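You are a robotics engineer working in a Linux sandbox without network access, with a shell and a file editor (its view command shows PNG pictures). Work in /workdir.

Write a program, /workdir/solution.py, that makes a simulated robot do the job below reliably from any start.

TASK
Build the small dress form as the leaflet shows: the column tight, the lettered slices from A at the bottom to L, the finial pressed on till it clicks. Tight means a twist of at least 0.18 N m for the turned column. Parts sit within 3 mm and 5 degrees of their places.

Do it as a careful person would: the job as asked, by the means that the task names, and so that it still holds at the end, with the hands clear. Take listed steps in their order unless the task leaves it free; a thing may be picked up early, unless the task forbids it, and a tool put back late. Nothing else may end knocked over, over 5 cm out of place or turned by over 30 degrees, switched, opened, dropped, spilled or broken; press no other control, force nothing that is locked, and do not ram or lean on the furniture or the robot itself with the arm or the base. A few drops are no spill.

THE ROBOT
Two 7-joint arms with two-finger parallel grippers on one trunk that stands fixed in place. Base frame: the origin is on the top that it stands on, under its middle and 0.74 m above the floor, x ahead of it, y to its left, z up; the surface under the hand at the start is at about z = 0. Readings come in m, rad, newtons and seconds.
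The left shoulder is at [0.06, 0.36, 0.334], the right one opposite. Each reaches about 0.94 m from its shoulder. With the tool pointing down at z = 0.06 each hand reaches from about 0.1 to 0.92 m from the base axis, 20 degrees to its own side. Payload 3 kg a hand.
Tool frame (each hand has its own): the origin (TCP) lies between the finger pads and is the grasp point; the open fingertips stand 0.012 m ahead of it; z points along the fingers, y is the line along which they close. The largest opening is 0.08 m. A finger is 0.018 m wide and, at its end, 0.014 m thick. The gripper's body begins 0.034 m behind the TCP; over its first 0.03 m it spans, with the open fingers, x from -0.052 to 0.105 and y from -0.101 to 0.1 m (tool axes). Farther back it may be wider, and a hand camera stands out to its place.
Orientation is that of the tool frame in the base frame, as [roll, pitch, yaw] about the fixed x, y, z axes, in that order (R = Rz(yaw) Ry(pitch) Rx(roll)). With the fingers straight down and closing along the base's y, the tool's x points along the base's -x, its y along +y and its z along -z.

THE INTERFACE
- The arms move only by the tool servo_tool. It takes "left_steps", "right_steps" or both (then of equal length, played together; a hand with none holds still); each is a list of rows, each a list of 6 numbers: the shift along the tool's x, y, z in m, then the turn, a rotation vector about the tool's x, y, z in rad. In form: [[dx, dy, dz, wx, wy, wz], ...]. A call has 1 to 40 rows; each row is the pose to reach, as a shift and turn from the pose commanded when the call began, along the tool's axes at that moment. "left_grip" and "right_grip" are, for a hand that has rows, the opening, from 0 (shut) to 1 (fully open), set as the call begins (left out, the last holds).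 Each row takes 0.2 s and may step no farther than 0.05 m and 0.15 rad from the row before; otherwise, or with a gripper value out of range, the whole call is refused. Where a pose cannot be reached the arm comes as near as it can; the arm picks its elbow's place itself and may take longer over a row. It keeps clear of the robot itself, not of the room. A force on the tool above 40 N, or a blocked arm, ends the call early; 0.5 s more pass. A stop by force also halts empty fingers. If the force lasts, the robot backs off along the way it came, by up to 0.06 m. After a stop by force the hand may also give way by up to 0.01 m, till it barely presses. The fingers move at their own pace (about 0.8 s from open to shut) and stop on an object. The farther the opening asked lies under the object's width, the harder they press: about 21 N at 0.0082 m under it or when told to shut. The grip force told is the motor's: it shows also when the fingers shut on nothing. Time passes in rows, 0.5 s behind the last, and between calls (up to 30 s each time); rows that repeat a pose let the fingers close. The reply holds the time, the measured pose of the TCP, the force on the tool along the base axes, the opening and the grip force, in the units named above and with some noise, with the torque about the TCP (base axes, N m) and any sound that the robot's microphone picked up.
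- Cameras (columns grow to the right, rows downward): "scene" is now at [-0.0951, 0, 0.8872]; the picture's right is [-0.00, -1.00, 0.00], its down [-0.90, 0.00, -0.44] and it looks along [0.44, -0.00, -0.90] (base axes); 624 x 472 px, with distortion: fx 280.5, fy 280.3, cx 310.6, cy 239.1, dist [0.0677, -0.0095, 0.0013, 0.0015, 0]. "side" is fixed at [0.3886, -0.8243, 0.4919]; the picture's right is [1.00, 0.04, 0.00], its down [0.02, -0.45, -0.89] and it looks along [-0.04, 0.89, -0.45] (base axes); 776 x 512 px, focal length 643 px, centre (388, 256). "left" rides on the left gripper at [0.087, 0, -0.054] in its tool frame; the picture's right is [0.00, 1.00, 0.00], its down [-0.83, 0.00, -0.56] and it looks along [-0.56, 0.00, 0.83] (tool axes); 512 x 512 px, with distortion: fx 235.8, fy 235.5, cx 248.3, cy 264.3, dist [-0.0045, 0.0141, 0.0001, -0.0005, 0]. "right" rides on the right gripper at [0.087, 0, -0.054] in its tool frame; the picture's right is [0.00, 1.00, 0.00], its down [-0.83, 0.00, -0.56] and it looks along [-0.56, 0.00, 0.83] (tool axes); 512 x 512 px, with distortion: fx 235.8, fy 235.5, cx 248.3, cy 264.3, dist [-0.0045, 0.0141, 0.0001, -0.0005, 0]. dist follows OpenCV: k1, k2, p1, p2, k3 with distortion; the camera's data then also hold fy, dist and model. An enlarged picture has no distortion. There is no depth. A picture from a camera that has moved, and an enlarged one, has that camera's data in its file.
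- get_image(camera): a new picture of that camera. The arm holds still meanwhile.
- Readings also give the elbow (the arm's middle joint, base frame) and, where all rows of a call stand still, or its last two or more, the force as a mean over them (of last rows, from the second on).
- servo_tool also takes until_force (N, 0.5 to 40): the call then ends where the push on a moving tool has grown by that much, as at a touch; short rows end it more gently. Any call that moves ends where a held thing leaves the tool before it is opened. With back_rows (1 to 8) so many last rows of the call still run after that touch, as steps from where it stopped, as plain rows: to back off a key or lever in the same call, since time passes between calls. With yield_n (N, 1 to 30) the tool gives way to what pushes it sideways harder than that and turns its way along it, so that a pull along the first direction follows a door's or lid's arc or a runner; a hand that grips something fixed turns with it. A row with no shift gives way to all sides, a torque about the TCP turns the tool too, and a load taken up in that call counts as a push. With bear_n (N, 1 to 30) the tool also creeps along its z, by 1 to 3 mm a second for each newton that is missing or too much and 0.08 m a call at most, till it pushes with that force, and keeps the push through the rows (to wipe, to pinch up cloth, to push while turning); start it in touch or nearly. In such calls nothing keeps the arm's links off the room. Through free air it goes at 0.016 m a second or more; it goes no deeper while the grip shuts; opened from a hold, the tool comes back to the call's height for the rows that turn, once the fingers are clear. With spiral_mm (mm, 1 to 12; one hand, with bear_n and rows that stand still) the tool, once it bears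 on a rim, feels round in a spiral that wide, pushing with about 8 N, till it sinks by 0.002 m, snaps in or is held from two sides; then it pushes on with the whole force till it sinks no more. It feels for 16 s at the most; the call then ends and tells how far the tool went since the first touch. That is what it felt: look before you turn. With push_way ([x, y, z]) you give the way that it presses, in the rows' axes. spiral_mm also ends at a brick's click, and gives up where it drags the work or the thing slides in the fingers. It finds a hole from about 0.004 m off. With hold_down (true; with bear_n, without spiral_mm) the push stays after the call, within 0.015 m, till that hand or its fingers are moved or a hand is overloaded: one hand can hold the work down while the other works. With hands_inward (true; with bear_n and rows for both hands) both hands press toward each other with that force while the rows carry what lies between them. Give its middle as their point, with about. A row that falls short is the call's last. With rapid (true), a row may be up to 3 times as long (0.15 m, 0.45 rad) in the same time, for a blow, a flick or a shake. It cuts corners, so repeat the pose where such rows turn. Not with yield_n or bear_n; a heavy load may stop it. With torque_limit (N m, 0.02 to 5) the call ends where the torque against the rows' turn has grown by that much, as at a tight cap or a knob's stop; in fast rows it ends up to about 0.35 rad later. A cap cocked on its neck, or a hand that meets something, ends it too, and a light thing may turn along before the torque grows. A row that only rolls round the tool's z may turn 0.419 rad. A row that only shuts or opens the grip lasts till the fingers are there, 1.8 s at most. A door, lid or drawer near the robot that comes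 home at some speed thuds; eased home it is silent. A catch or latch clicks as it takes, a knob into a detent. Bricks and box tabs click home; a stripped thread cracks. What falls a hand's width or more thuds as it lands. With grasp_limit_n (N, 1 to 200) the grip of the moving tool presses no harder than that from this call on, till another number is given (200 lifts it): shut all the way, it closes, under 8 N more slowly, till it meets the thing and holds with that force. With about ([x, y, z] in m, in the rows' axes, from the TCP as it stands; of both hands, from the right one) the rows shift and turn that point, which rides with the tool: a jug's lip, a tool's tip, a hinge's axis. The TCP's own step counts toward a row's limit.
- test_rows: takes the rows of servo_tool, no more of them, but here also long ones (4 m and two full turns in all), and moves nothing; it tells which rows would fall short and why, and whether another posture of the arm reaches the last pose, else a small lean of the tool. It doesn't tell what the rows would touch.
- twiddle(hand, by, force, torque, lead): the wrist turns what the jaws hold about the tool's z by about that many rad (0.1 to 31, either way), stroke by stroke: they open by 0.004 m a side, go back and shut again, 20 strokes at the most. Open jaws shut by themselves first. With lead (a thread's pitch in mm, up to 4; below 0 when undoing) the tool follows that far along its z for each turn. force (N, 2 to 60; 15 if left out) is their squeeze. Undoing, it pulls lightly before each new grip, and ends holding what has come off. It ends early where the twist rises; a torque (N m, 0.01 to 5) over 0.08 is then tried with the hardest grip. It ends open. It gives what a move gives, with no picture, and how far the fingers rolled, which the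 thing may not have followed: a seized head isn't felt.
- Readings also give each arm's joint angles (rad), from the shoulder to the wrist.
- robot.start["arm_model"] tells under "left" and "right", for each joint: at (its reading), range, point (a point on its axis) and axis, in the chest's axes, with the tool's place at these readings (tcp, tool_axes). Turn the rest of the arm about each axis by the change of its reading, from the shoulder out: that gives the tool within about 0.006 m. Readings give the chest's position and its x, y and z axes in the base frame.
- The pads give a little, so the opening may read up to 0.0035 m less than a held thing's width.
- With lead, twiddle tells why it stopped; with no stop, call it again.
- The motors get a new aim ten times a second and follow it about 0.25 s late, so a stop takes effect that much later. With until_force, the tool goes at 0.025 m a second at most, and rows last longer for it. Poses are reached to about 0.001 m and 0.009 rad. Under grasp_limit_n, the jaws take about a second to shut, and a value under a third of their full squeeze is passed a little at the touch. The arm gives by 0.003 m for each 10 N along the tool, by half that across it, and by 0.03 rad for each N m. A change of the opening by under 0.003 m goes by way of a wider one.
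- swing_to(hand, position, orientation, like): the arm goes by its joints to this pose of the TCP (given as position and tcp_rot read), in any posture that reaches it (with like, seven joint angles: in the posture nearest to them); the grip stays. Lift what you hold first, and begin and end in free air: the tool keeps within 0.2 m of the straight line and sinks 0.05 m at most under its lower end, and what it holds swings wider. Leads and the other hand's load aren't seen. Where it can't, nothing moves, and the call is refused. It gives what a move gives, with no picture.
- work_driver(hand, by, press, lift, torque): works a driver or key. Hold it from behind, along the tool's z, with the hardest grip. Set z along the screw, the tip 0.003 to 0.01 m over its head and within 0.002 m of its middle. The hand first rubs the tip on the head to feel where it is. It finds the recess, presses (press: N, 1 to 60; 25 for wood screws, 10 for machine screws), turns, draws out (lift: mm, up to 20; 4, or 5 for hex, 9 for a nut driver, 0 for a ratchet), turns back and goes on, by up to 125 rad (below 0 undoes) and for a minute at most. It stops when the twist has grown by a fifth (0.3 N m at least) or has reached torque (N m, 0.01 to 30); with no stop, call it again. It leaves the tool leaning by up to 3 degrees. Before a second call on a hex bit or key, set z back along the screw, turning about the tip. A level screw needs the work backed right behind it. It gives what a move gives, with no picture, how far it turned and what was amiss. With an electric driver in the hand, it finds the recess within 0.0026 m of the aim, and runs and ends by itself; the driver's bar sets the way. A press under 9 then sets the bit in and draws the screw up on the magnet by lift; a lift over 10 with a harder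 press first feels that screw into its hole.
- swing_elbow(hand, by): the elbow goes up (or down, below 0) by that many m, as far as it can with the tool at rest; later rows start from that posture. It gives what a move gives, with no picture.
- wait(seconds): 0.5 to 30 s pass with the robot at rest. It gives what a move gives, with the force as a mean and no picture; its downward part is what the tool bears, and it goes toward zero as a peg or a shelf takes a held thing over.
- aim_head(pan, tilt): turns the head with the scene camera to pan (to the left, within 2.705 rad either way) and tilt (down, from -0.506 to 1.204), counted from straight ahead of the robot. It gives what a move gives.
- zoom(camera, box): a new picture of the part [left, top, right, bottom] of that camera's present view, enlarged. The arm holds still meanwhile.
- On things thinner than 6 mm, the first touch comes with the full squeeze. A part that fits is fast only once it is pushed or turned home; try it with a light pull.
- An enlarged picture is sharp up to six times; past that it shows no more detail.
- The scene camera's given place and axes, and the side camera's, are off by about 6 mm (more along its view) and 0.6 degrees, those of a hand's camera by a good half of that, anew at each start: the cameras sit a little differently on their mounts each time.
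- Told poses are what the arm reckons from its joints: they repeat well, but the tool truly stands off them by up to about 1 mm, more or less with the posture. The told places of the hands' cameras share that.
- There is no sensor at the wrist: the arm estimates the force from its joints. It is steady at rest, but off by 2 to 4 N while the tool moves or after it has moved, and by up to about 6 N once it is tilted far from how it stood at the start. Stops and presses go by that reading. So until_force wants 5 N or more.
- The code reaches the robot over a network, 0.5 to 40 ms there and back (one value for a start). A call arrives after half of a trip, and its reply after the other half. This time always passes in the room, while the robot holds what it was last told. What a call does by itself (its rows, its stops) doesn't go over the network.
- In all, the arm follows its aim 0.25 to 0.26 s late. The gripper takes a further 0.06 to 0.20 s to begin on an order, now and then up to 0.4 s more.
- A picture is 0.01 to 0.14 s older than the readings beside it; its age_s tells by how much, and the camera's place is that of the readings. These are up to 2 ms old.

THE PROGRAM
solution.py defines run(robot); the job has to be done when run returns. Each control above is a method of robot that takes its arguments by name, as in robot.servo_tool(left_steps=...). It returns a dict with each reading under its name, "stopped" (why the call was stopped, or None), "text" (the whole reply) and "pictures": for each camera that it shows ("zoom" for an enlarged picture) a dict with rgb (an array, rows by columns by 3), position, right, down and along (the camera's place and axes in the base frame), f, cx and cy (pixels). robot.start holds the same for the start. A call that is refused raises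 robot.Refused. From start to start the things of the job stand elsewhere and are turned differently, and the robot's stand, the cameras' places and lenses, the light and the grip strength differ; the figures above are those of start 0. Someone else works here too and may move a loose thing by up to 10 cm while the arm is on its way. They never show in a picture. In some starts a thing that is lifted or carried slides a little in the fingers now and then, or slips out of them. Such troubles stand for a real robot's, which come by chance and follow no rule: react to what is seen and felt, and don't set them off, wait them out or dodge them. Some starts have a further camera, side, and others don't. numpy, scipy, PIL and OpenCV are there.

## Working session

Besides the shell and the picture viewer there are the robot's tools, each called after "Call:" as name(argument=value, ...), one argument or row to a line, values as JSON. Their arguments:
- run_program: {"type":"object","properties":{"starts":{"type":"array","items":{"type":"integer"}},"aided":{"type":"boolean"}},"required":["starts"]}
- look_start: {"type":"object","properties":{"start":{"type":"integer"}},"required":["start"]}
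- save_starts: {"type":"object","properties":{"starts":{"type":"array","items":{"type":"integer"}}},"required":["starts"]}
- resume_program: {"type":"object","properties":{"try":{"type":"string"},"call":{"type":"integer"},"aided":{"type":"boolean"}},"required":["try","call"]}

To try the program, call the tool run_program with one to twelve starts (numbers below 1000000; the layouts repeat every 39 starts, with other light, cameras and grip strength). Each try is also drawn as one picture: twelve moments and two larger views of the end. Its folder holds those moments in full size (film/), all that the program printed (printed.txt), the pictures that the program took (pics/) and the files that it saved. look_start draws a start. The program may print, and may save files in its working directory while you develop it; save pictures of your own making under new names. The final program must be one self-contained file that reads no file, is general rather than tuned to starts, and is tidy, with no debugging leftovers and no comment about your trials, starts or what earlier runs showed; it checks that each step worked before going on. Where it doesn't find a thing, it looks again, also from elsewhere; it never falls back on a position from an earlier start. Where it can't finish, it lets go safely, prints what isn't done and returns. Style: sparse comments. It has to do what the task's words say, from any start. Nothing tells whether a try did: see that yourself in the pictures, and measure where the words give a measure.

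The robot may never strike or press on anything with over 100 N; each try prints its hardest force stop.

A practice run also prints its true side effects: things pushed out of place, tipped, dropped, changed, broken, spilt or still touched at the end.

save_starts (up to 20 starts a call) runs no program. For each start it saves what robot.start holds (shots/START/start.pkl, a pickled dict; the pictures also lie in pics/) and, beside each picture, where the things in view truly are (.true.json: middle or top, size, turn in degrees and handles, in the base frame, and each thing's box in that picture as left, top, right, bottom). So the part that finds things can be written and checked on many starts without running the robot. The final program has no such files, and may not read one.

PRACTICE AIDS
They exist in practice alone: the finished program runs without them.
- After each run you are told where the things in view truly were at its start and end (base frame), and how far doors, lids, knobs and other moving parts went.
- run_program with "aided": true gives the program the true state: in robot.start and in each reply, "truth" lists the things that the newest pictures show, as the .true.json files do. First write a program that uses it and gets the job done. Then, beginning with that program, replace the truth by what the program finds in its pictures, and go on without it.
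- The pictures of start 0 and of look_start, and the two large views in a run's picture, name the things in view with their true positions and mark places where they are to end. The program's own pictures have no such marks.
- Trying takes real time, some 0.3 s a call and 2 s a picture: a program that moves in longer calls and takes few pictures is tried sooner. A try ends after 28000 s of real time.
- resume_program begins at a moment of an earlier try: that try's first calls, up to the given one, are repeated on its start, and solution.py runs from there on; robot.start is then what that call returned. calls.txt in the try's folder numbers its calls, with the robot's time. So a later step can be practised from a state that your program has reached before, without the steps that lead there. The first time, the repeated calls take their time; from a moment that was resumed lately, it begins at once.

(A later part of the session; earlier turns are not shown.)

View /workdir/tmp/m0.png

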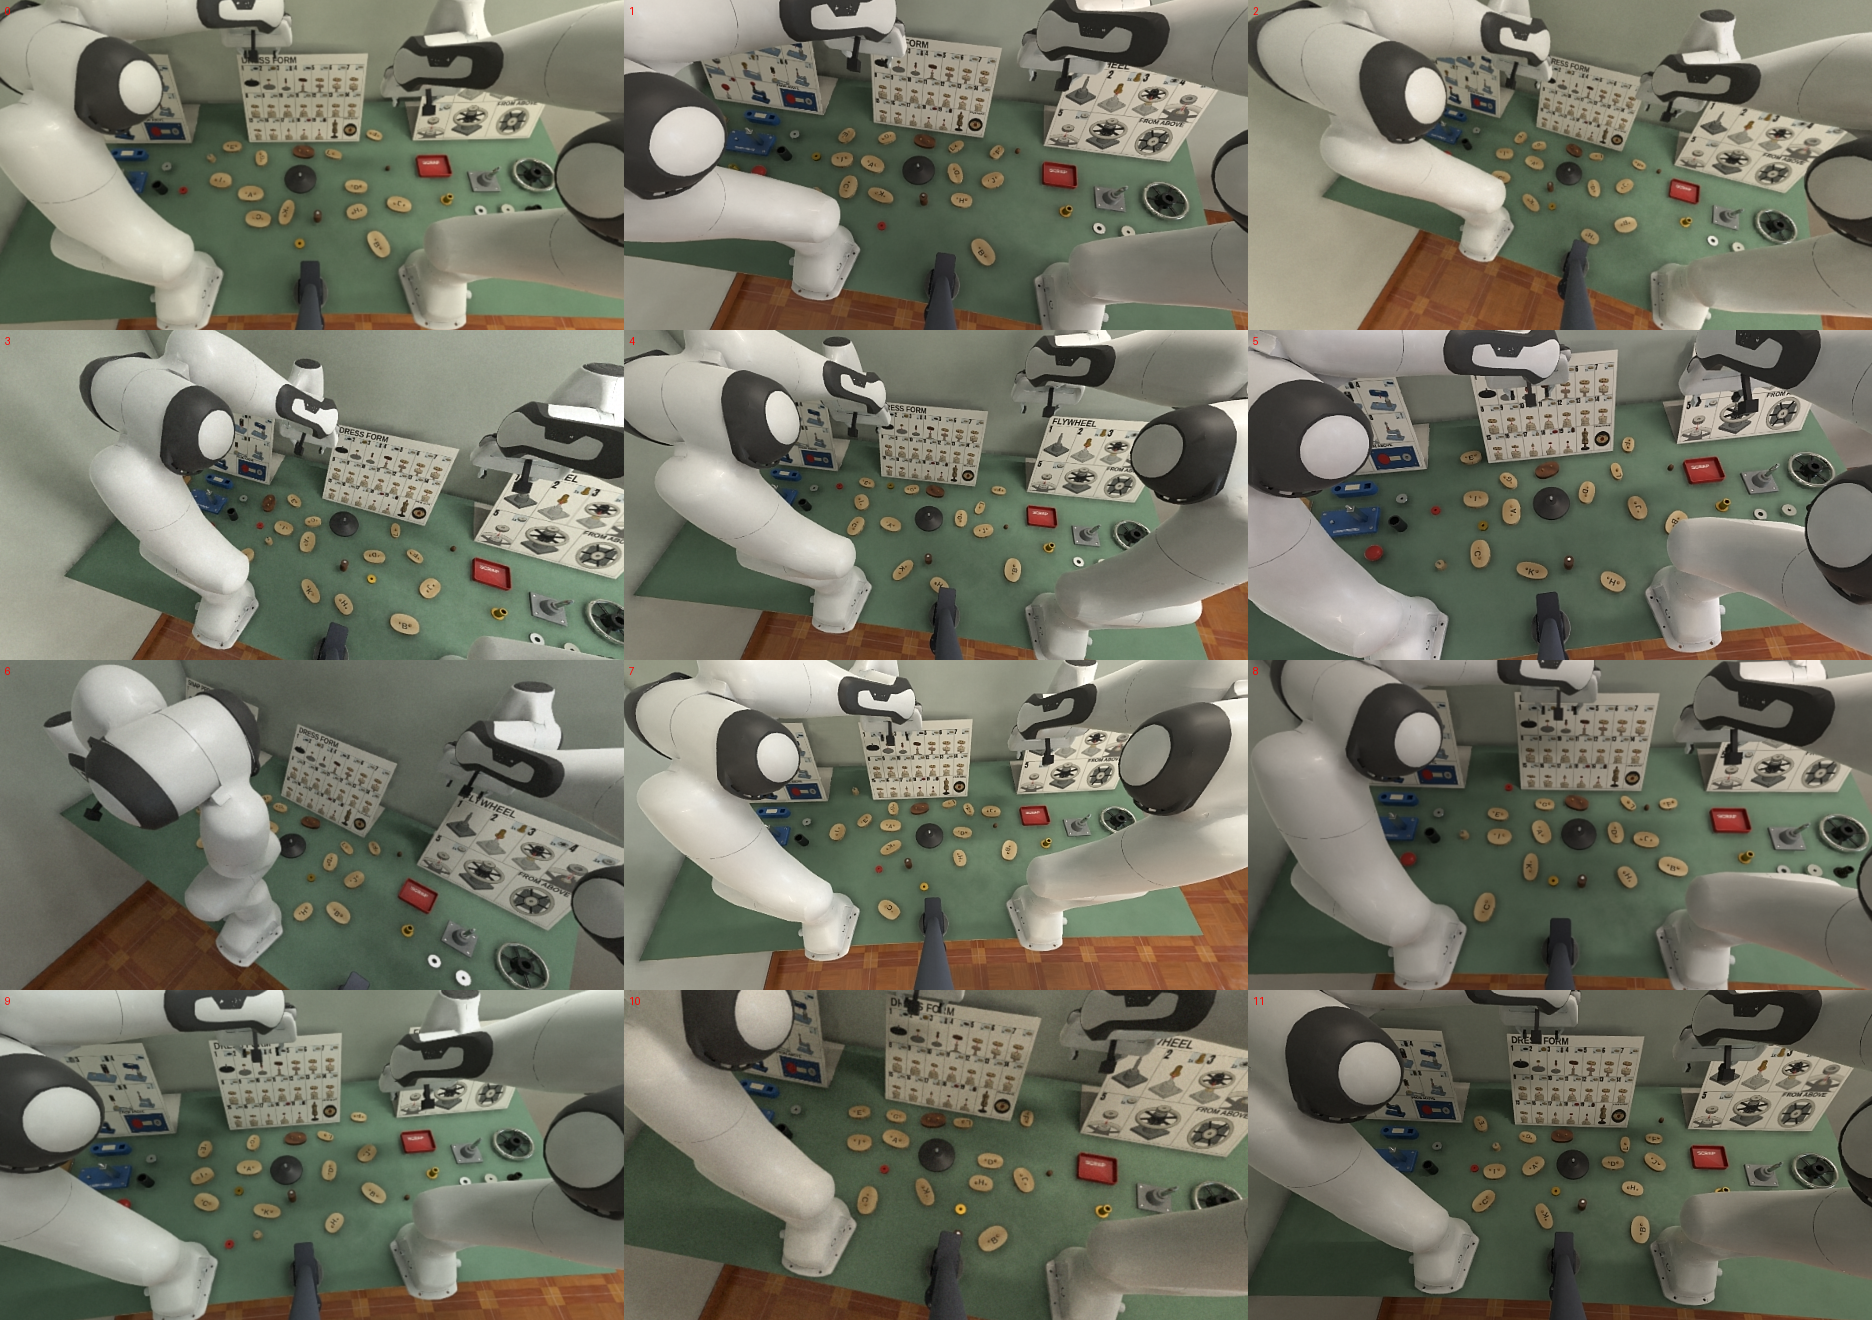

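View /workdir/tmp/m1.png

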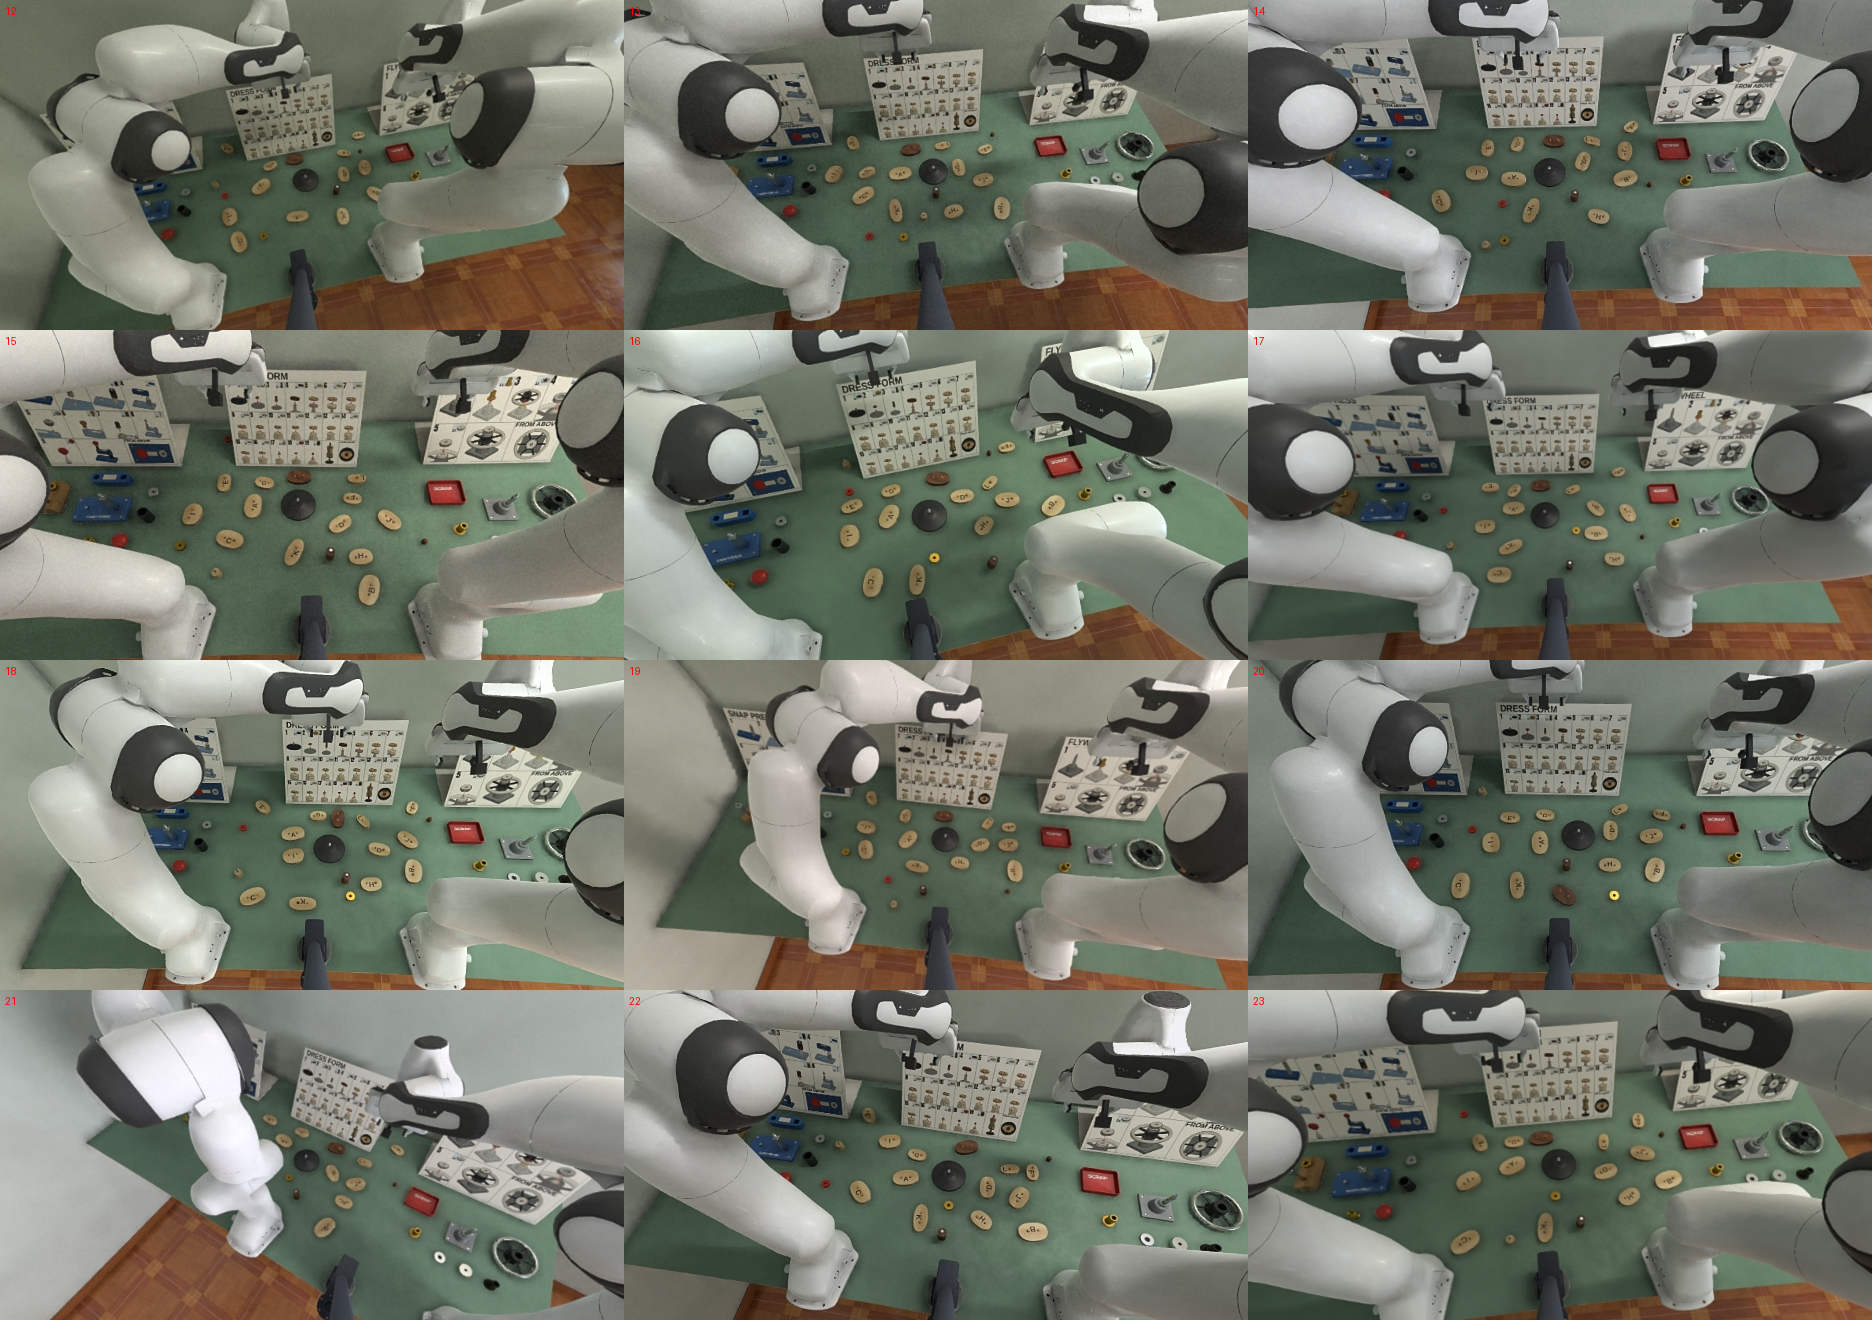

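View /workdir/tmp/m2.png

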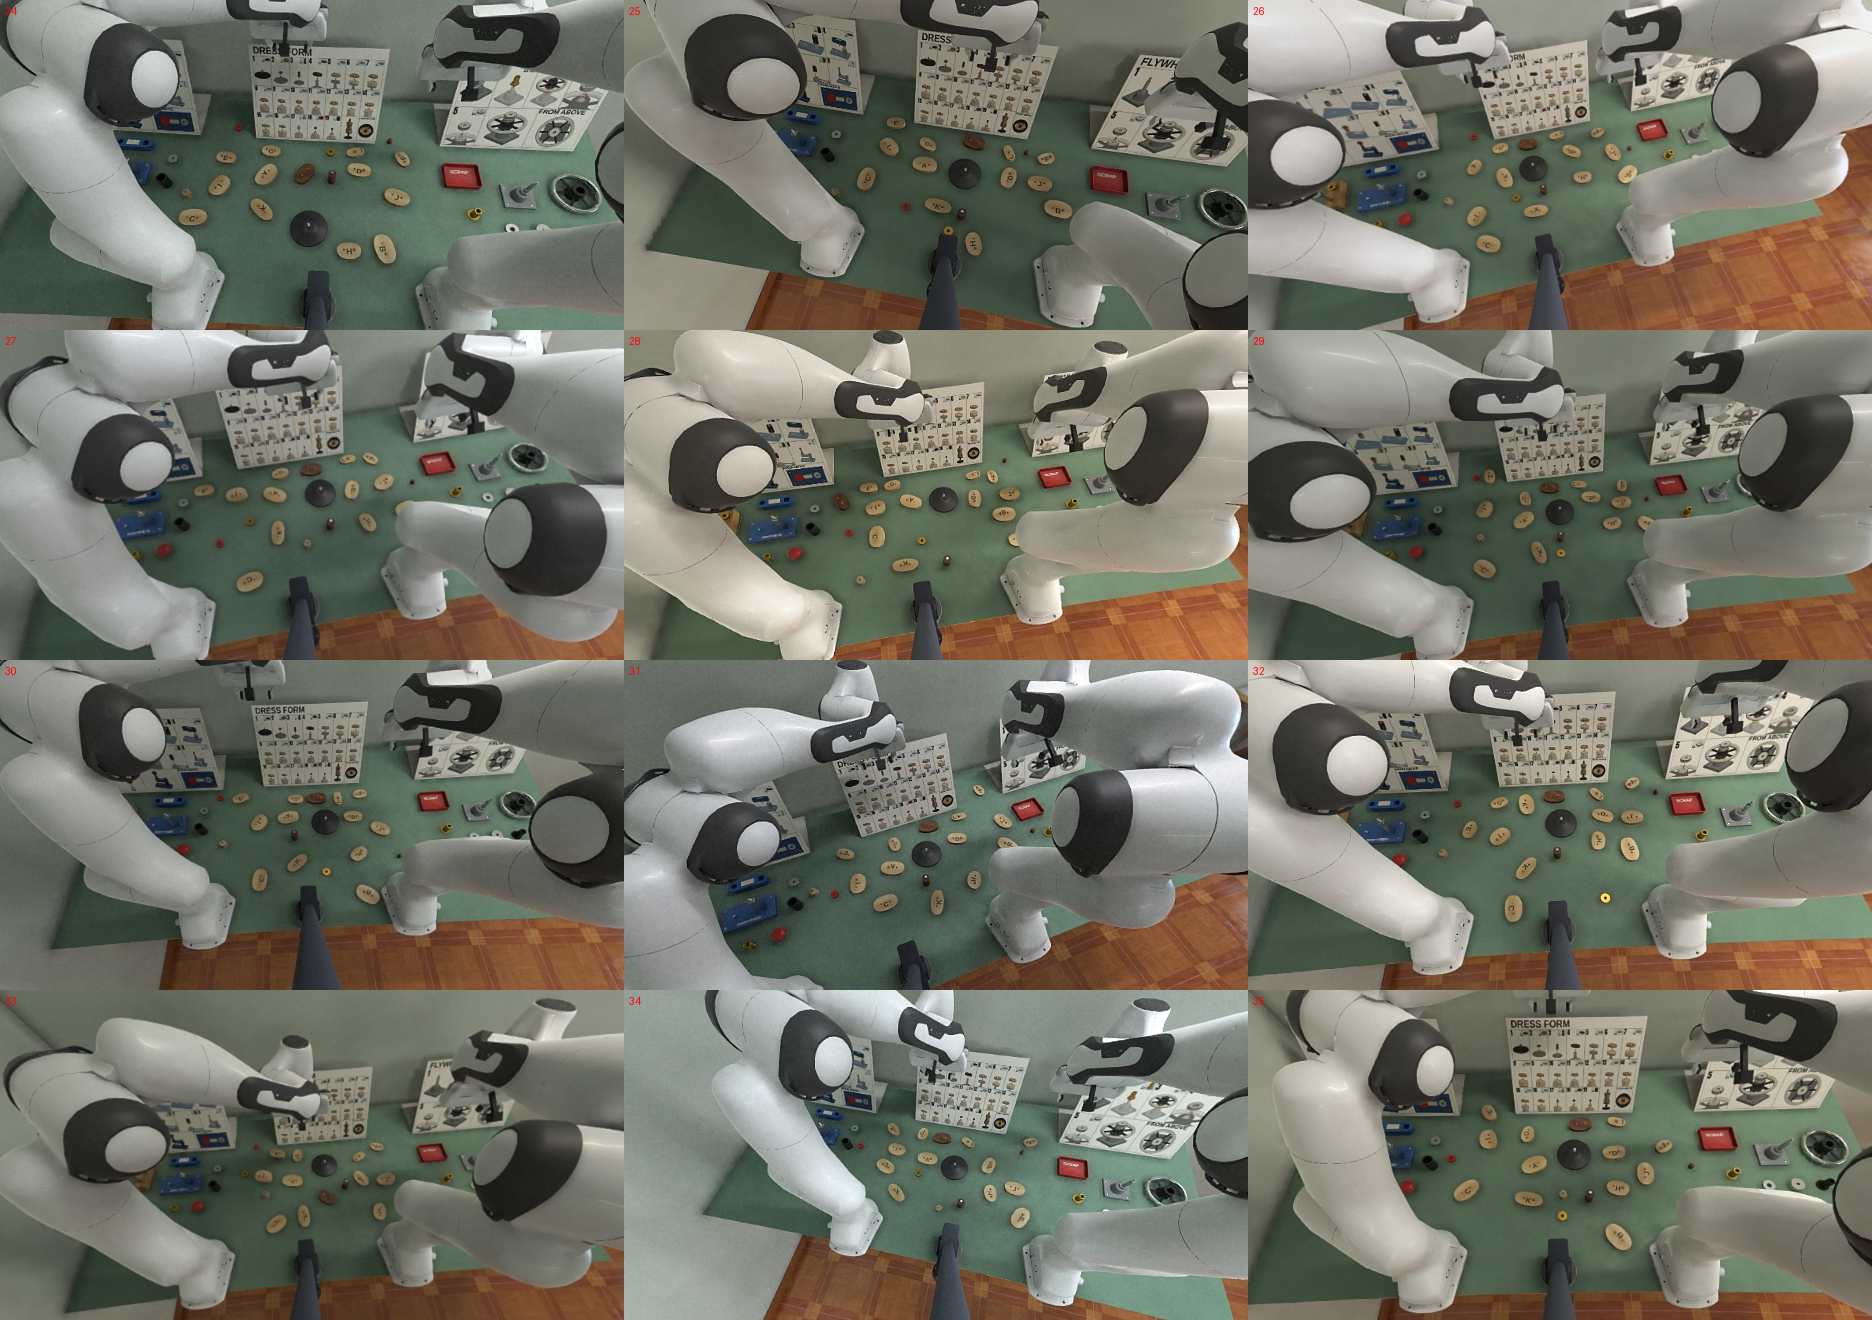

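```bash
cd /workdir; cat > solution.py <<'EOF'
import numpy as np
from PIL import Image
def run(robot):
    r = robot.servo_tool(left_steps=[[0.012*i,0.02*i,-0.004*i,0,0,0] for i in range(1,16)], right_steps=[[0,-0.012*i,-0.004*i,0,0,0] for i in range(1,16)])
    print(r['text']); print(r.keys(), r['pictures'].keys())
    print(r.get('truth'))
    for box in ([234,98,370,198],[236,108,306,148],[298,108,370,148],[236,160,306,196],[298,160,370,196],[326,164,366,196]):
        r = robot.zoom(camera='scene', box=box)
        print(r['text'], {k:(v if k!='rgb' else v.shape) for k,v in r['pictures']['zoom'].items()})
    for box in ([270,185,350,255],[270,245,340,305],[170,185,260,255],[340,170,420,270]):
        r = robot.zoom(camera='scene', box=box)
    for box in ([230,250,350,330],[360,250,510,350],[370,170,500,260],[400,400,480,450]):
        r = robot.zoom(camera='side', box=box)
    print(r['text'])
EOF
```

```text
(no output)
```

Call:
run_program(
  starts=[0],
  aided=true,
)

```text
start 0: the program ran to its end; ended at 4 s after 15 calls; force stops 0; side effects: none; picture: runs/003_start0/film.png
truly, at the start (base frame, m): form foot middle [0.386, 0.033, 0.022], turned -92.0 degrees; column collar middle [0.149, 0.033, 0.005], turned -37.0 degrees; hip plate middle [0.499, 0.021, 0.011], turned -99.0 degrees; form slice middle [0.327, 0.205, 0.01], turned -94.0 degrees; form slice middle [0.145, -0.217, 0.01], turned -155.0 degrees; form slice middle [0.233, 0.172, 0.01], turned 80.0 degrees; form slice middle [0.35, -0.163, 0.01], turned -96.0 degrees; form slice middle [0.524, 0.29, 0.01], turned -88.0 degrees; form slice middle [0.57, -0.25, 0.01], turned 63.0 degrees; form slice middle [0.472, 0.177, 0.01], turned 6.0 degrees; form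 slice middle [0.256, -0.157, 0.01], turned 110.0 degrees; form slice middle [0.381, 0.314, 0.01], turned 79.0 degrees; form slice middle [0.281, -0.302, 0.01], turned 76.0 degrees; form slice middle [0.255, 0.078, 0.01], turned 165.0 degrees; form slice middle [0.486, -0.09, 0.011], turned -110.0 degrees; form neck middle [0.473, 0.362, 0.019], turned 3.0 degrees
truly, at the end (base frame, m): form foot middle [0.386, 0.033, 0.022], turned -92.0 degrees; column collar middle [0.149, 0.033, 0.005], turned -37.0 degrees; hip plate middle [0.499, 0.021, 0.011], turned -99.0 degrees; form slice middle [0.327, 0.205, 0.01], turned -94.0 degrees; form slice middle [0.145, -0.217, 0.01], turned -155.0 degrees; form slice middle [0.233, 0.172, 0.01], turned 80.0 degrees; form slice middle [0.35, -0.163, 0.01], turned -96.0 degrees; form slice middle [0.524, 0.29, 0.01], turned -88.0 degrees; form slice middle [0.57, -0.25, 0.01], turned 63.0 degrees; form slice middle [0.472, 0.177, 0.01], turned 6.0 degrees; form slice middle [0.256, -0.157, 0.01], turned 110.0 degrees; form slice middle [0.381, 0.314, 0.01], turned 79.0 degrees; form slice middle [0.281, -0.302, 0.01], turned 76.0 degrees; form slice middle [0.255, 0.078, 0.01], turned 165.0 degrees; form slice middle [0.486, -0.09, 0.011], turned -110.0 degrees; form neck middle [0.473, 0.362, 0.019], turned 3.0 degrees
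, -0.302, 0.01], 'size': [0.079, 0.053, 0.02], 'yaw': 76.0, 'tilt': 0, 'foot_top_z': [0.0, 0.02]}, {'name': 'form slice', 'centre': [0.255, 0.078, 0.01], 'size': [0.089, 0.044, 0.02], 'yaw': 165.0, 'tilt': 0, 'foot_top_z': [0.0, 0.02]}, {'name': 'form slice', 'centre': [0.486, -0.09, 0.011], 'size': [0.062, 0.034, 0.022], 'yaw': -110.0, 'tilt': 0, 'foot_top_z': [0.0, 0.022]}, {'name': 'form neck', 'centre': [0.473, 0.362, 0.019], 'size': [0.028, 0.028, 0.038], 'yaw': 3.0, 'tilt': 0, 'foot_top_z': [0.0, 0.038]}]
4.61 times; it has an f, cx and cy of its own {'position': array([-9.510e-02, -1.000e-04,  8.872e-01]), 'right': array([-5.e-04, -1.e+00,  0.e+00]), 'down': array([-8.96e-01,  5.00e-04, -4.44e-01]), 'along': array([ 4.44e-01, -2.00e-04, -8.96e-01]), 'f': 1292.9, 'cx': 351.5, 'cy': 650.7, 'age_s': 0.04, 'rgb': (471, 624, 3)}
9.00 times; it has an f, cx and cy of its own {'position': array([-0.0951,  0.    ,  0.8872]), 'right': array([-5.e-04, -1.e+00,  0.e+00]), 'down': array([-8.96e-01,  5.00e-04, -4.44e-01]), 'along': array([ 4.44e-01, -2.00e-04, -8.96e-01]), 'f': 2524.7, 'cx': 665.4, 'cy': 1225.3, 'age_s': 0.027, 'rgb': (471, 624, 3)}
8.74 times; it has an f, cx and cy of its own {'position': array([-0.0951,  0.    ,  0.8872]), 'right': array([-5.e-04, -1.e+00,  0.e+00]), 'down': array([-8.96e-01,  5.00e-04, -4.44e-01]), 'along': array([ 4.44e-01, -2.00e-04, -8.96e-01]), 'f': 2452.7, 'cx': 110.0, 'cy': 1197.1, 'age_s': 0.047, 'rgb': (471, 624, 3)}
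8.96 times; it has an f, cx and cy of its own {'position': array([-0.0951,  0.    ,  0.8872]), 'right': array([-5.e-04, -1.e+00,  0.e+00]), 'down': array([-8.96e-01,  4.00e-04, -4.44e-01]), 'along': array([ 4.44e-01, -2.00e-04, -8.96e-01]), 'f': 2513.3, 'cx': 665.2, 'cy': 781.4, 'age_s': 0.034, 'rgb': (471, 624, 3)}
8.71 times; it has an f, cx and cy of its own {'position': array([-9.510e-02, -1.000e-04,  8.872e-01]), 'right': array([-5.e-04, -1.e+00,  0.e+00]), 'down': array([-8.96e-01,  4.00e-04, -4.44e-01]), 'along': array([ 4.44e-01, -2.00e-04, -8.96e-01]), 'f': 2442.0, 'cx': 109.4, 'cy': 765.9, 'age_s': 0.03, 'rgb': (471, 624, 3)}
14.78 times; it has an f, cx and cy of its own {'position': array([-9.510e-02, -1.000e-04,  8.872e-01]), 'right': array([-5.e-04, -1.e+00,  0.e+00]), 'down': array([-8.96e-01,  4.00e-04, -4.44e-01]), 'along': array([ 4.44e-01, -2.00e-04, -8.96e-01]), 'f': 4144.4, 'cx': -208.4, 'cy': 1106.2, 'age_s': 0.05, 'rgb': (471, 624, 3)}
9.70 times; it has an f, cx and cy of its own
```

```bash
cd /workdir; ls runs/003_start0 runs/003_start0/pics runs/003_start0/film; head -c 1800 runs/003_start0/printed.txt; cat runs/003_start0/calls.txt | cut -c1-150 | head -5
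cat > mont.py <<'EOF'
import sys
from PIL import Image, ImageDraw
def mont(files,out,cols=3,scale=1.0):
    ims=[Image.open(f).convert('RGB') for f in files]
    if scale!=1: ims=[i.resize((int(i.width*scale),int(i.height*scale)),Image.LANCZOS) for i in ims]
    w=max(i.width for i in ims);h=max(i.height for i in ims)
    M=Image.new('RGB',(w*min(cols,len(ims)),h*((len(ims)+cols-1)//cols)))
    for k,(i,f) in enumerate(zip(ims,files)):
        ImageDraw.Draw(i).text((3,3),f.split('/')[-1],fill=(255,255,0))
        M.paste(i,(k%cols*w,k//cols*h))
    M.save(out)
if __name__=='__main__':
    mont(sys.argv[4:],sys.argv[1],int(sys.argv[2]),float(sys.argv[3]))
EOF
python3 mont.py tmp/a.png 3 1 $(ls runs/003_start0/pics/*zoom*.png | head -6); python3 mont.py tmp/b.png 3 0.8 $(ls runs/003_start0/pics/*zoom*.png | tail -8)
```

```text
runs/003_start0:
calls.txt
film
film.png
pics
printed.txt
solution.py

runs/003_start0/film:
00_0s.png
01_0s.png
02_0s.png
03_0s.png
04_0s.png
05_0s.png
06_4s.png
07_4s.png
08_4s.png
09_4s.png
10_4s.png
11_4s.png

runs/003_start0/pics:
000_left.json
000_left.png
000_right.json
000_right.png
000_scene.json
000_scene.png
000_side.json
000_side.png
002_zoom.json
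002_zoom.png
003_zoom.json
003_zoom.png
004_zoom.json
004_zoom.png
005_zoom.json
005_zoom.png
006_zoom.json
006_zoom.png
007_zoom.json
007_zoom.png
008_zoom.json
008_zoom.png
009_zoom.json
009_zoom.png
010_zoom.json
010_zoom.png
011_zoom.json
011_zoom.png
012_zoom.json
012_zoom.png
013_zoom.json
013_zoom.png
014_zoom.json
014_zoom.png
015_zoom.json
015_zoom.png
time: 3.5
left_position: [0.4838, 0.4468, 0.3551]
left_tcp_rot: [-3.14, 0.002, -3.141]
left_contact_force: [0.8, -0.1, 0.2]
left_torque: [-0.01, -0.01, 0.06]
left_finger_gap: 0.0801
left_grasp_force: 0.1
left_joint angles: [-0.038, -0.37, -0.15, 2.398, -0.059, 1.112, -0.154]
left_elbow: [0.0209, 0.3711, 0.658]
right_position: [0.4787, -0.4759, 0.3403]
right_tcp_rot: [3.14, -0.002, -3.14]
right_contact_force: [0.7, 1.6, 1.0]
right_torque: [-0.09, 0.14, -0.05]
right_finger_gap: 0.0801
right_grasp_force: 0.0
right_joint angles: [-0.094, -0.351, -0.166, 2.417, -0.063, 1.073, -0.22]
right_elbow: [0.0269, -0.3699, 0.659]
left joints allow a turn about the tool's z of: [4.189, -2.443]
right joints allow a turn about the tool's z of: [2.443, -4.189]
chest position: [0.0, 0.0, 0.334]
chest axes: [[1.0, 0.0, 0.0], [0.0, 1.0, 0.0], [0.0, 0.0, 1.0]]
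head pan, tilt: [0.0, 1.11]
dict_keys(['stopped', 'text', 'time', 'left_position', 'left_tcp_rot', 'left_contact_force', 'left_torque', 'left_finger_gap', 'left_grasp_force', 'left_joint angles', 'left_elbow', 'right_position', 'right_tcp_rot', 'right_contact_force', 'right_torque', 'right_finger_gap', 'right_grasp_force', 'right_joint angles', 'right_elbow', "left joints allow a turn about the tool's z of", "right joints allow a turn about the tool's z of", 'chest position', 'chest axes', 'head pan, tilt', 'truth', 'pictures']) dict_keys([])
[{'name': 'form foot', 'centre': [0.386, 0.033, 0.022], 'size': [0.116, 0.116, 0.044], 'yaw': -92.0, 'tilt': 0, 'foot_top_z': [0.0, 0.044]}, {'name': 'column collar', 'centre': [0.149, 0.033, 0.005], 'size': [0.03, 0.03, 0.01], 'yaw': -37.0, 'tilt': 0, 'foot_top_z': [0.0, 0.01]}, {'name': 'hip plate', 'centre': [0.499, 0.021, 0.011], 'size': [0.082, 0.051, 0.021], 'yaw': -99.0, 'tilt': 0, 'foot_top1 3.5 s servo_tool
2 3.6 s zoom
3 3.6 s zoom
4 3.6 s zoom
5 3.6 s zoom
```

View /workdir/tmp/a.png

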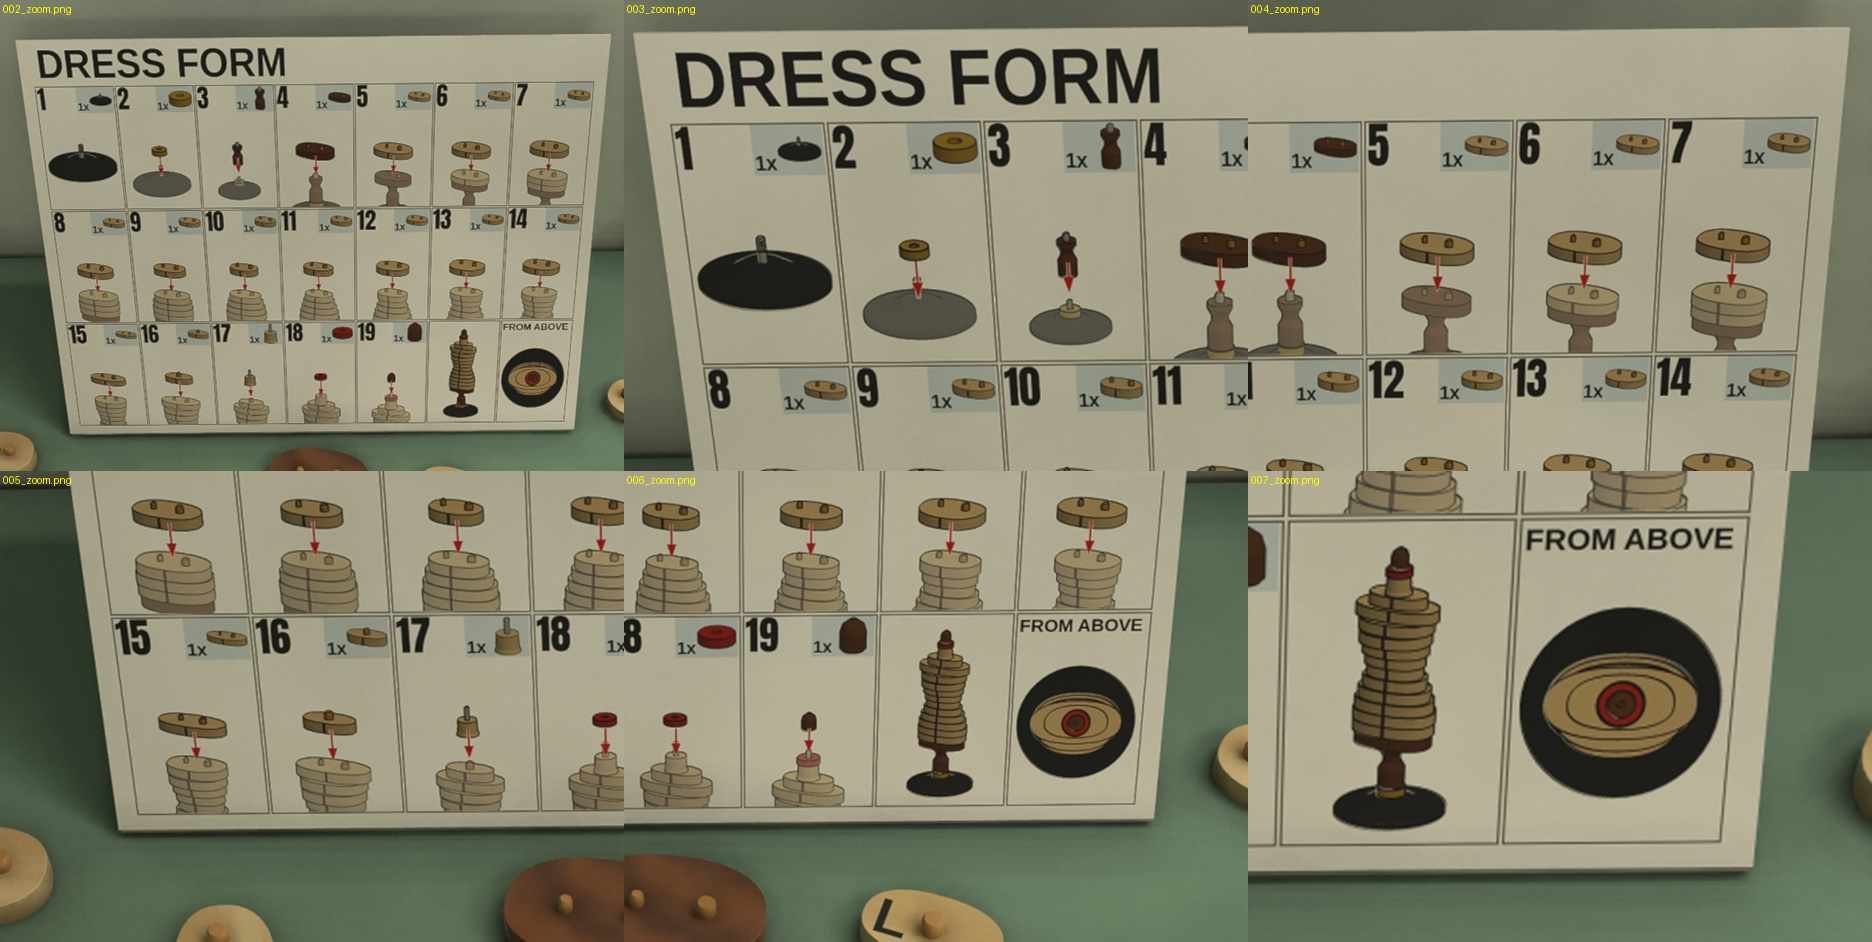

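View /workdir/tmp/b.png

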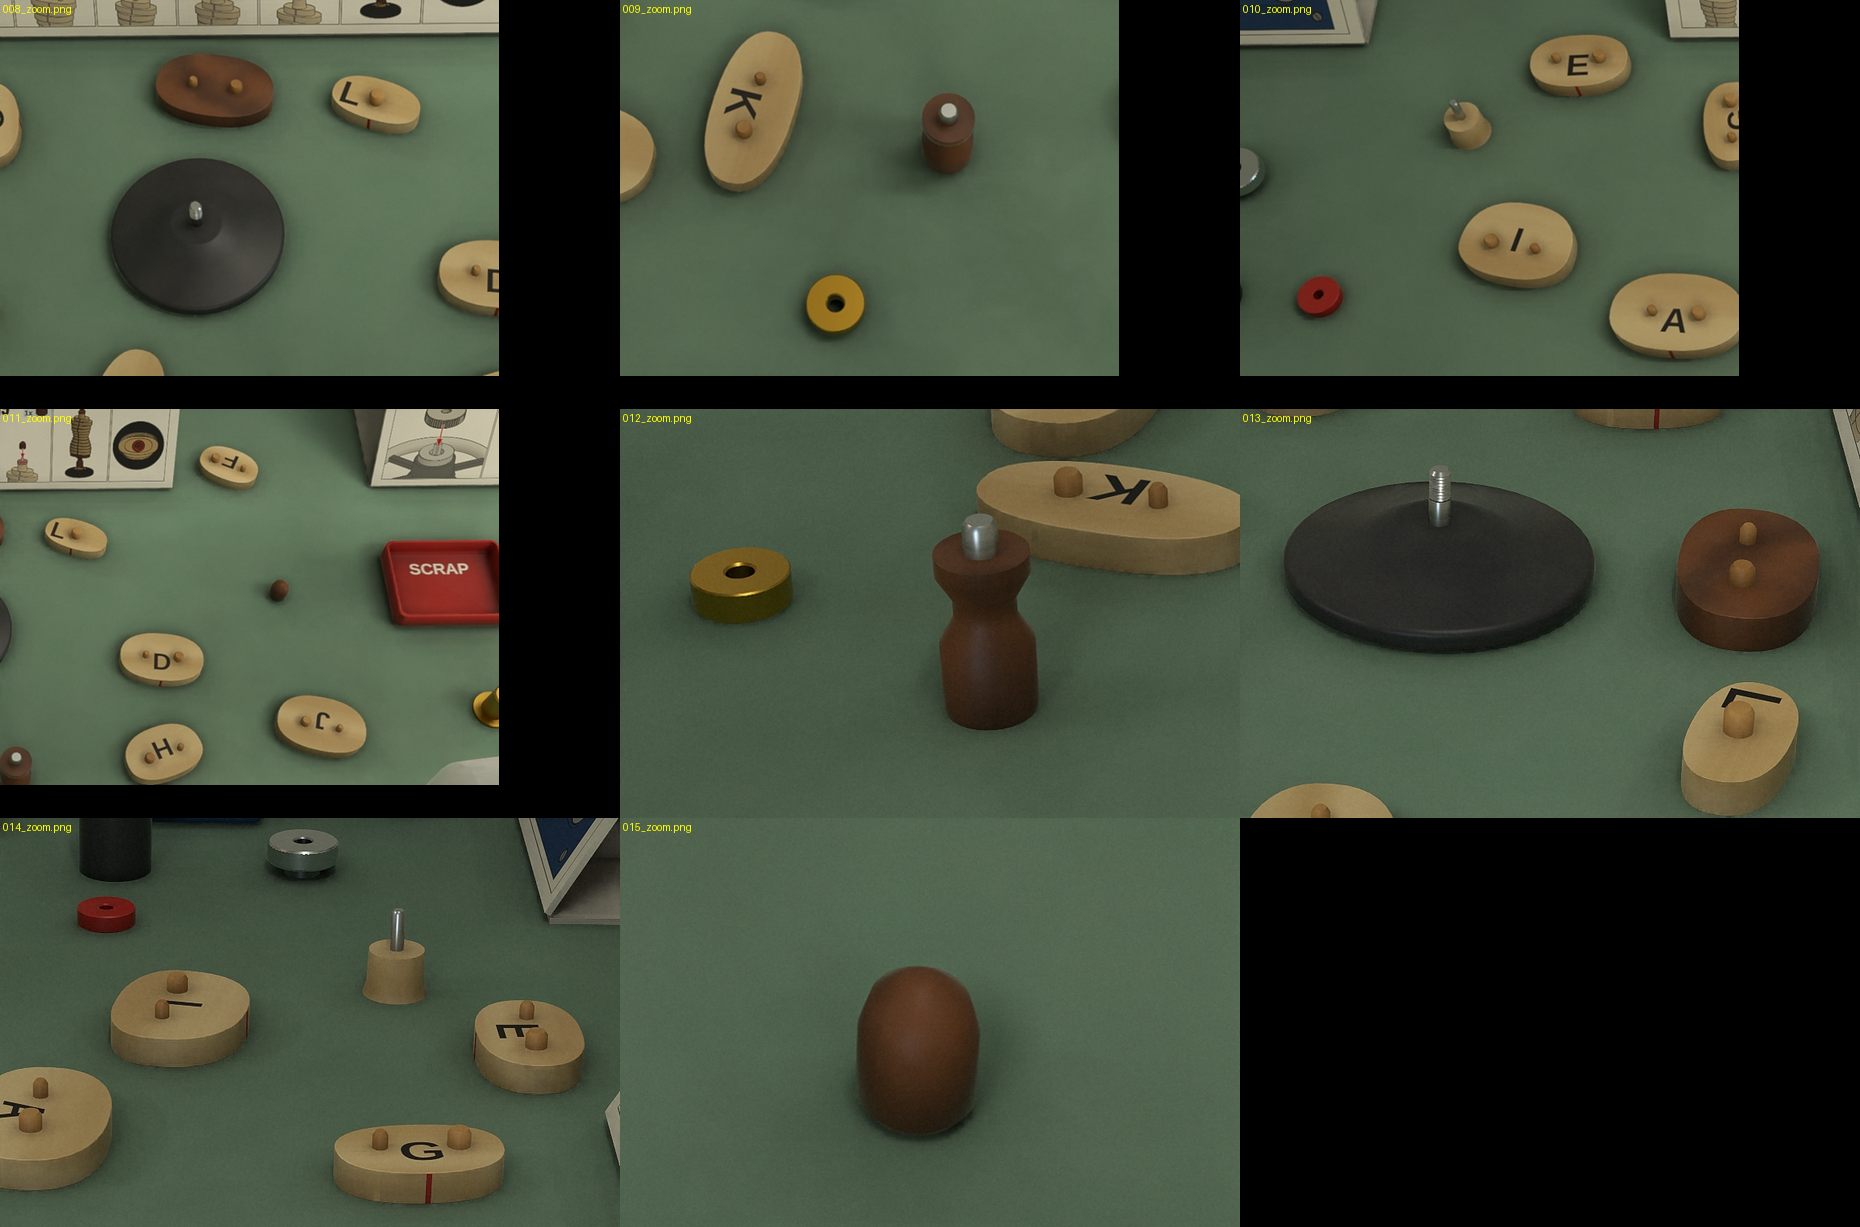

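```bash
cd /workdir; mkdir -p src exp
cat > exp/base.py <<'EOF'
import numpy as np, cv2, pickle, time
from scipy.spatial.transform import Rotation as Rot
DOWN = np.diag([-1.0, 1.0, -1.0])
def rz(a): return Rot.from_rotvec([0,0,a]).as_matrix()
def rv(v): return Rot.from_rotvec(v).as_matrix()
def lg(R): return Rot.from_matrix(R).as_rotvec()
class B:
    def __init__(s, robot):
        s.robot=robot; s.r=robot.start
        s.cmd={h:s.pose(h) for h in ('left','right')}
        s.cam={}
        for h in ('left','right'):
            c=robot.start['pictures'].get(h) or robot.get_image(camera=h)['pictures'][h]
            p,R=s.pose(h)
            s.cam[h]=(R.T@(c['position']-p), R.T@np.array([c['right'],c['down'],c['along']]).T, c['f'],c['cx'],c['cy'])
        s.log=[]
    def pose(s,h): return np.array(s.r[h+'_position']), Rot.from_euler('xyz',s.r[h+'_tcp_rot']).as_matrix()
    def move(s,h,way,v=0.04,w=0.13,hold=0,quiet=False,**kw):
        p0,R0=s.cmd[h]; rows=[]; p,R=p0,R0
        for q,Q in way:
            q=np.array(q,float); d=lg(R.T@Q)
            n=int(max(1,np.ceil(np.linalg.norm(q-p)/v),np.ceil(np.linalg.norm(d)/w)))
            rows+=[(p+(q-p)*k/n,R@rv(d*k/n)) for k in range(1,n+1)]
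            p,R=q,Q
        rows+=[rows[-1]]*hold
        if 'grip' in kw: kw[h+'_grip']=kw.pop('grip')
        for i in range(0,len(rows),40):
            p0,R0=s.cmd[h]; ch=rows[i:i+40]
            t=time.time()
            s.r=s.robot.servo_tool(**{h+'_steps':[list(map(float,np.r_[R0.T@(a-p0),lg(R0.T@b)])) for a,b in ch]},**kw)
            s.cmd[h]=ch[-1]
            mp,mR=s.pose(h)
            e=mp-ch[-1][0]; er=lg(mR@ch[-1][1].T)
            if not quiet: print('t%.1f'%s.r['time'],h,mp,'err',np.round(e*1000,1),np.round(er*1000,0),'F',s.r[h+'_contact_force'],s.r[h+'_torque'],'gap',s.r[h+'_finger_gap'],s.r[h+'_grasp_force'],s.r['stopped'] or '', 'real %.1f'%(time.time()-t))
            if s.r['stopped'] or np.linalg.norm(e)>0.008:
                print(s.r['text'])
                s.cmd[h]=(mp,mR); break
        return s.r
    def shot(s,h,pt,rad,tag=''):
        p,R=s.pose(h); t,C,f,cx,cy=s.cam[h]
        x=(R@C).T@(np.array(pt)-p-R@t)
        u,v=cx+f*x[0]/x[2],cy+f*x[1]/x[2]; r=max(43,min(255,f*rad/x[2]))
        u=np.clip(u,r,512-r);v=np.clip(v,r,512-r)
        z=s.robot.zoom(camera=h,box=[int(u-r),int(v-r),int(u-r)+int(2*r),int(v-r)+int(2*r)])
        pic=z['pictures']['zoom']
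        s.log.append(dict(tag=tag,hand=h,pic=pic,pose=(p,R),q=s.r[h+'_joint angles'],truth=z.get('truth'),pt=pt))
        return z
    def save(s,name='log.pkl'): pickle.dump(s.log,open(name,'wb'))
EOF
python3 - <<'EOF'
import json,numpy as np
def bp(f,u,v,z):
    c=json.load(open(f'/workdir/runs/003_start0/pics/{f}_zoom.json'))
    d=np.array(c['right'])*(u/0.8-c['cx'])/c['f']+np.array(c['down'])*(v/0.8-c['cy'])/c['f']+np.array(c['along'])
    p=np.array(c['position']); return (p+d*(z-p[2])/d[2]).round(4)
print('collar',bp('009',835-620,303,0.01),'col',bp('009',948-620,150,0.0),bp('009',948-620,111,0.065))
print('ring',bp('010',1319-1240,295,0.007),'neck',bp('010',1471-1240,132,0),'fin',bp('011',278,591-409,0.011),'J',bp('011',322,723-409,0.012))
EOF
```

```text
collar [0.1478 0.035  0.01  ] col [ 0.2335 -0.0233  0.    ] [ 0.23   -0.0218  0.065 ]
ring [0.3386 0.4409 0.007 ] neck [0.4674 0.3645 0.    ] fin [ 0.4225 -0.2762  0.011 ] J [ 0.2844 -0.2988  0.012 ]
```

```bash
cd /workdir; cat > exp/e1.py <<'EOF'
def run(robot):
    b=B(robot)
    T=robot.start['truth']
    names=['foot','collar','hip']+list('ABCDEFGHIJKL')+['neck']
    P={n:np.array(t['centre']) for n,t in zip(names,T)}
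    S={n:t['size'][0]/2+0.012 for n,t in zip(names,T)}
    P.update(column=np.array([0.235,-0.024,0.033]),ring=np.array([0.342,0.439,0.004]),finial=np.array([0.425,-0.279,0.011]))
    S.update(column=0.045,ring=0.025,finial=0.025,neck=0.032)
    for h,sg,lst in (('right',-1,['F','finial','J','B','H','column','D','L']),('left',1,['E','neck','ring','I','A','G','hip','foot','K','C','collar'])):
        p,R=b.cmd[h]
        if h=='right':
            b.move('left',[([0.45,0.4,0.33],DOWN)])
        b.move(h,[([0.45,sg*0.3,0.28],DOWN)])
        for i,n in enumerate(lst):
            views=[(0,0.0),(0,0.05),(-sg*1.6,-0.02),(-sg*3.1,-0.01)]
            if n in('F','hip','E'): views=[(sg*0.9,-0.02)]+views[:3]
            if n in('collar',): views=views[2:]
            if n in('B',): views=[(-sg*1.6,0.05)]+views[2:]
            if i%2: views=views[::-1]
            for yaw,back in views:
                R=rz(yaw)@DOWN
                p=np.r_[P[n][:2],0.095]-R[:,0]*back
                b.move(h,[(p,R)],w=0.14)
                t=time.time()
                z=b.shot(h,P[n],S[n],n)
                print('   shot',n,round(time.time()-t,1),z['pictures']['zoom']['rgb'].shape, list(z.keys()) if i==0 else '')
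        b.move(h,[([0.35,sg*0.35,0.25],DOWN)])
    b.save()
EOF
cat exp/base.py exp/e1.py > solution.py
```

```text
(no output)
```

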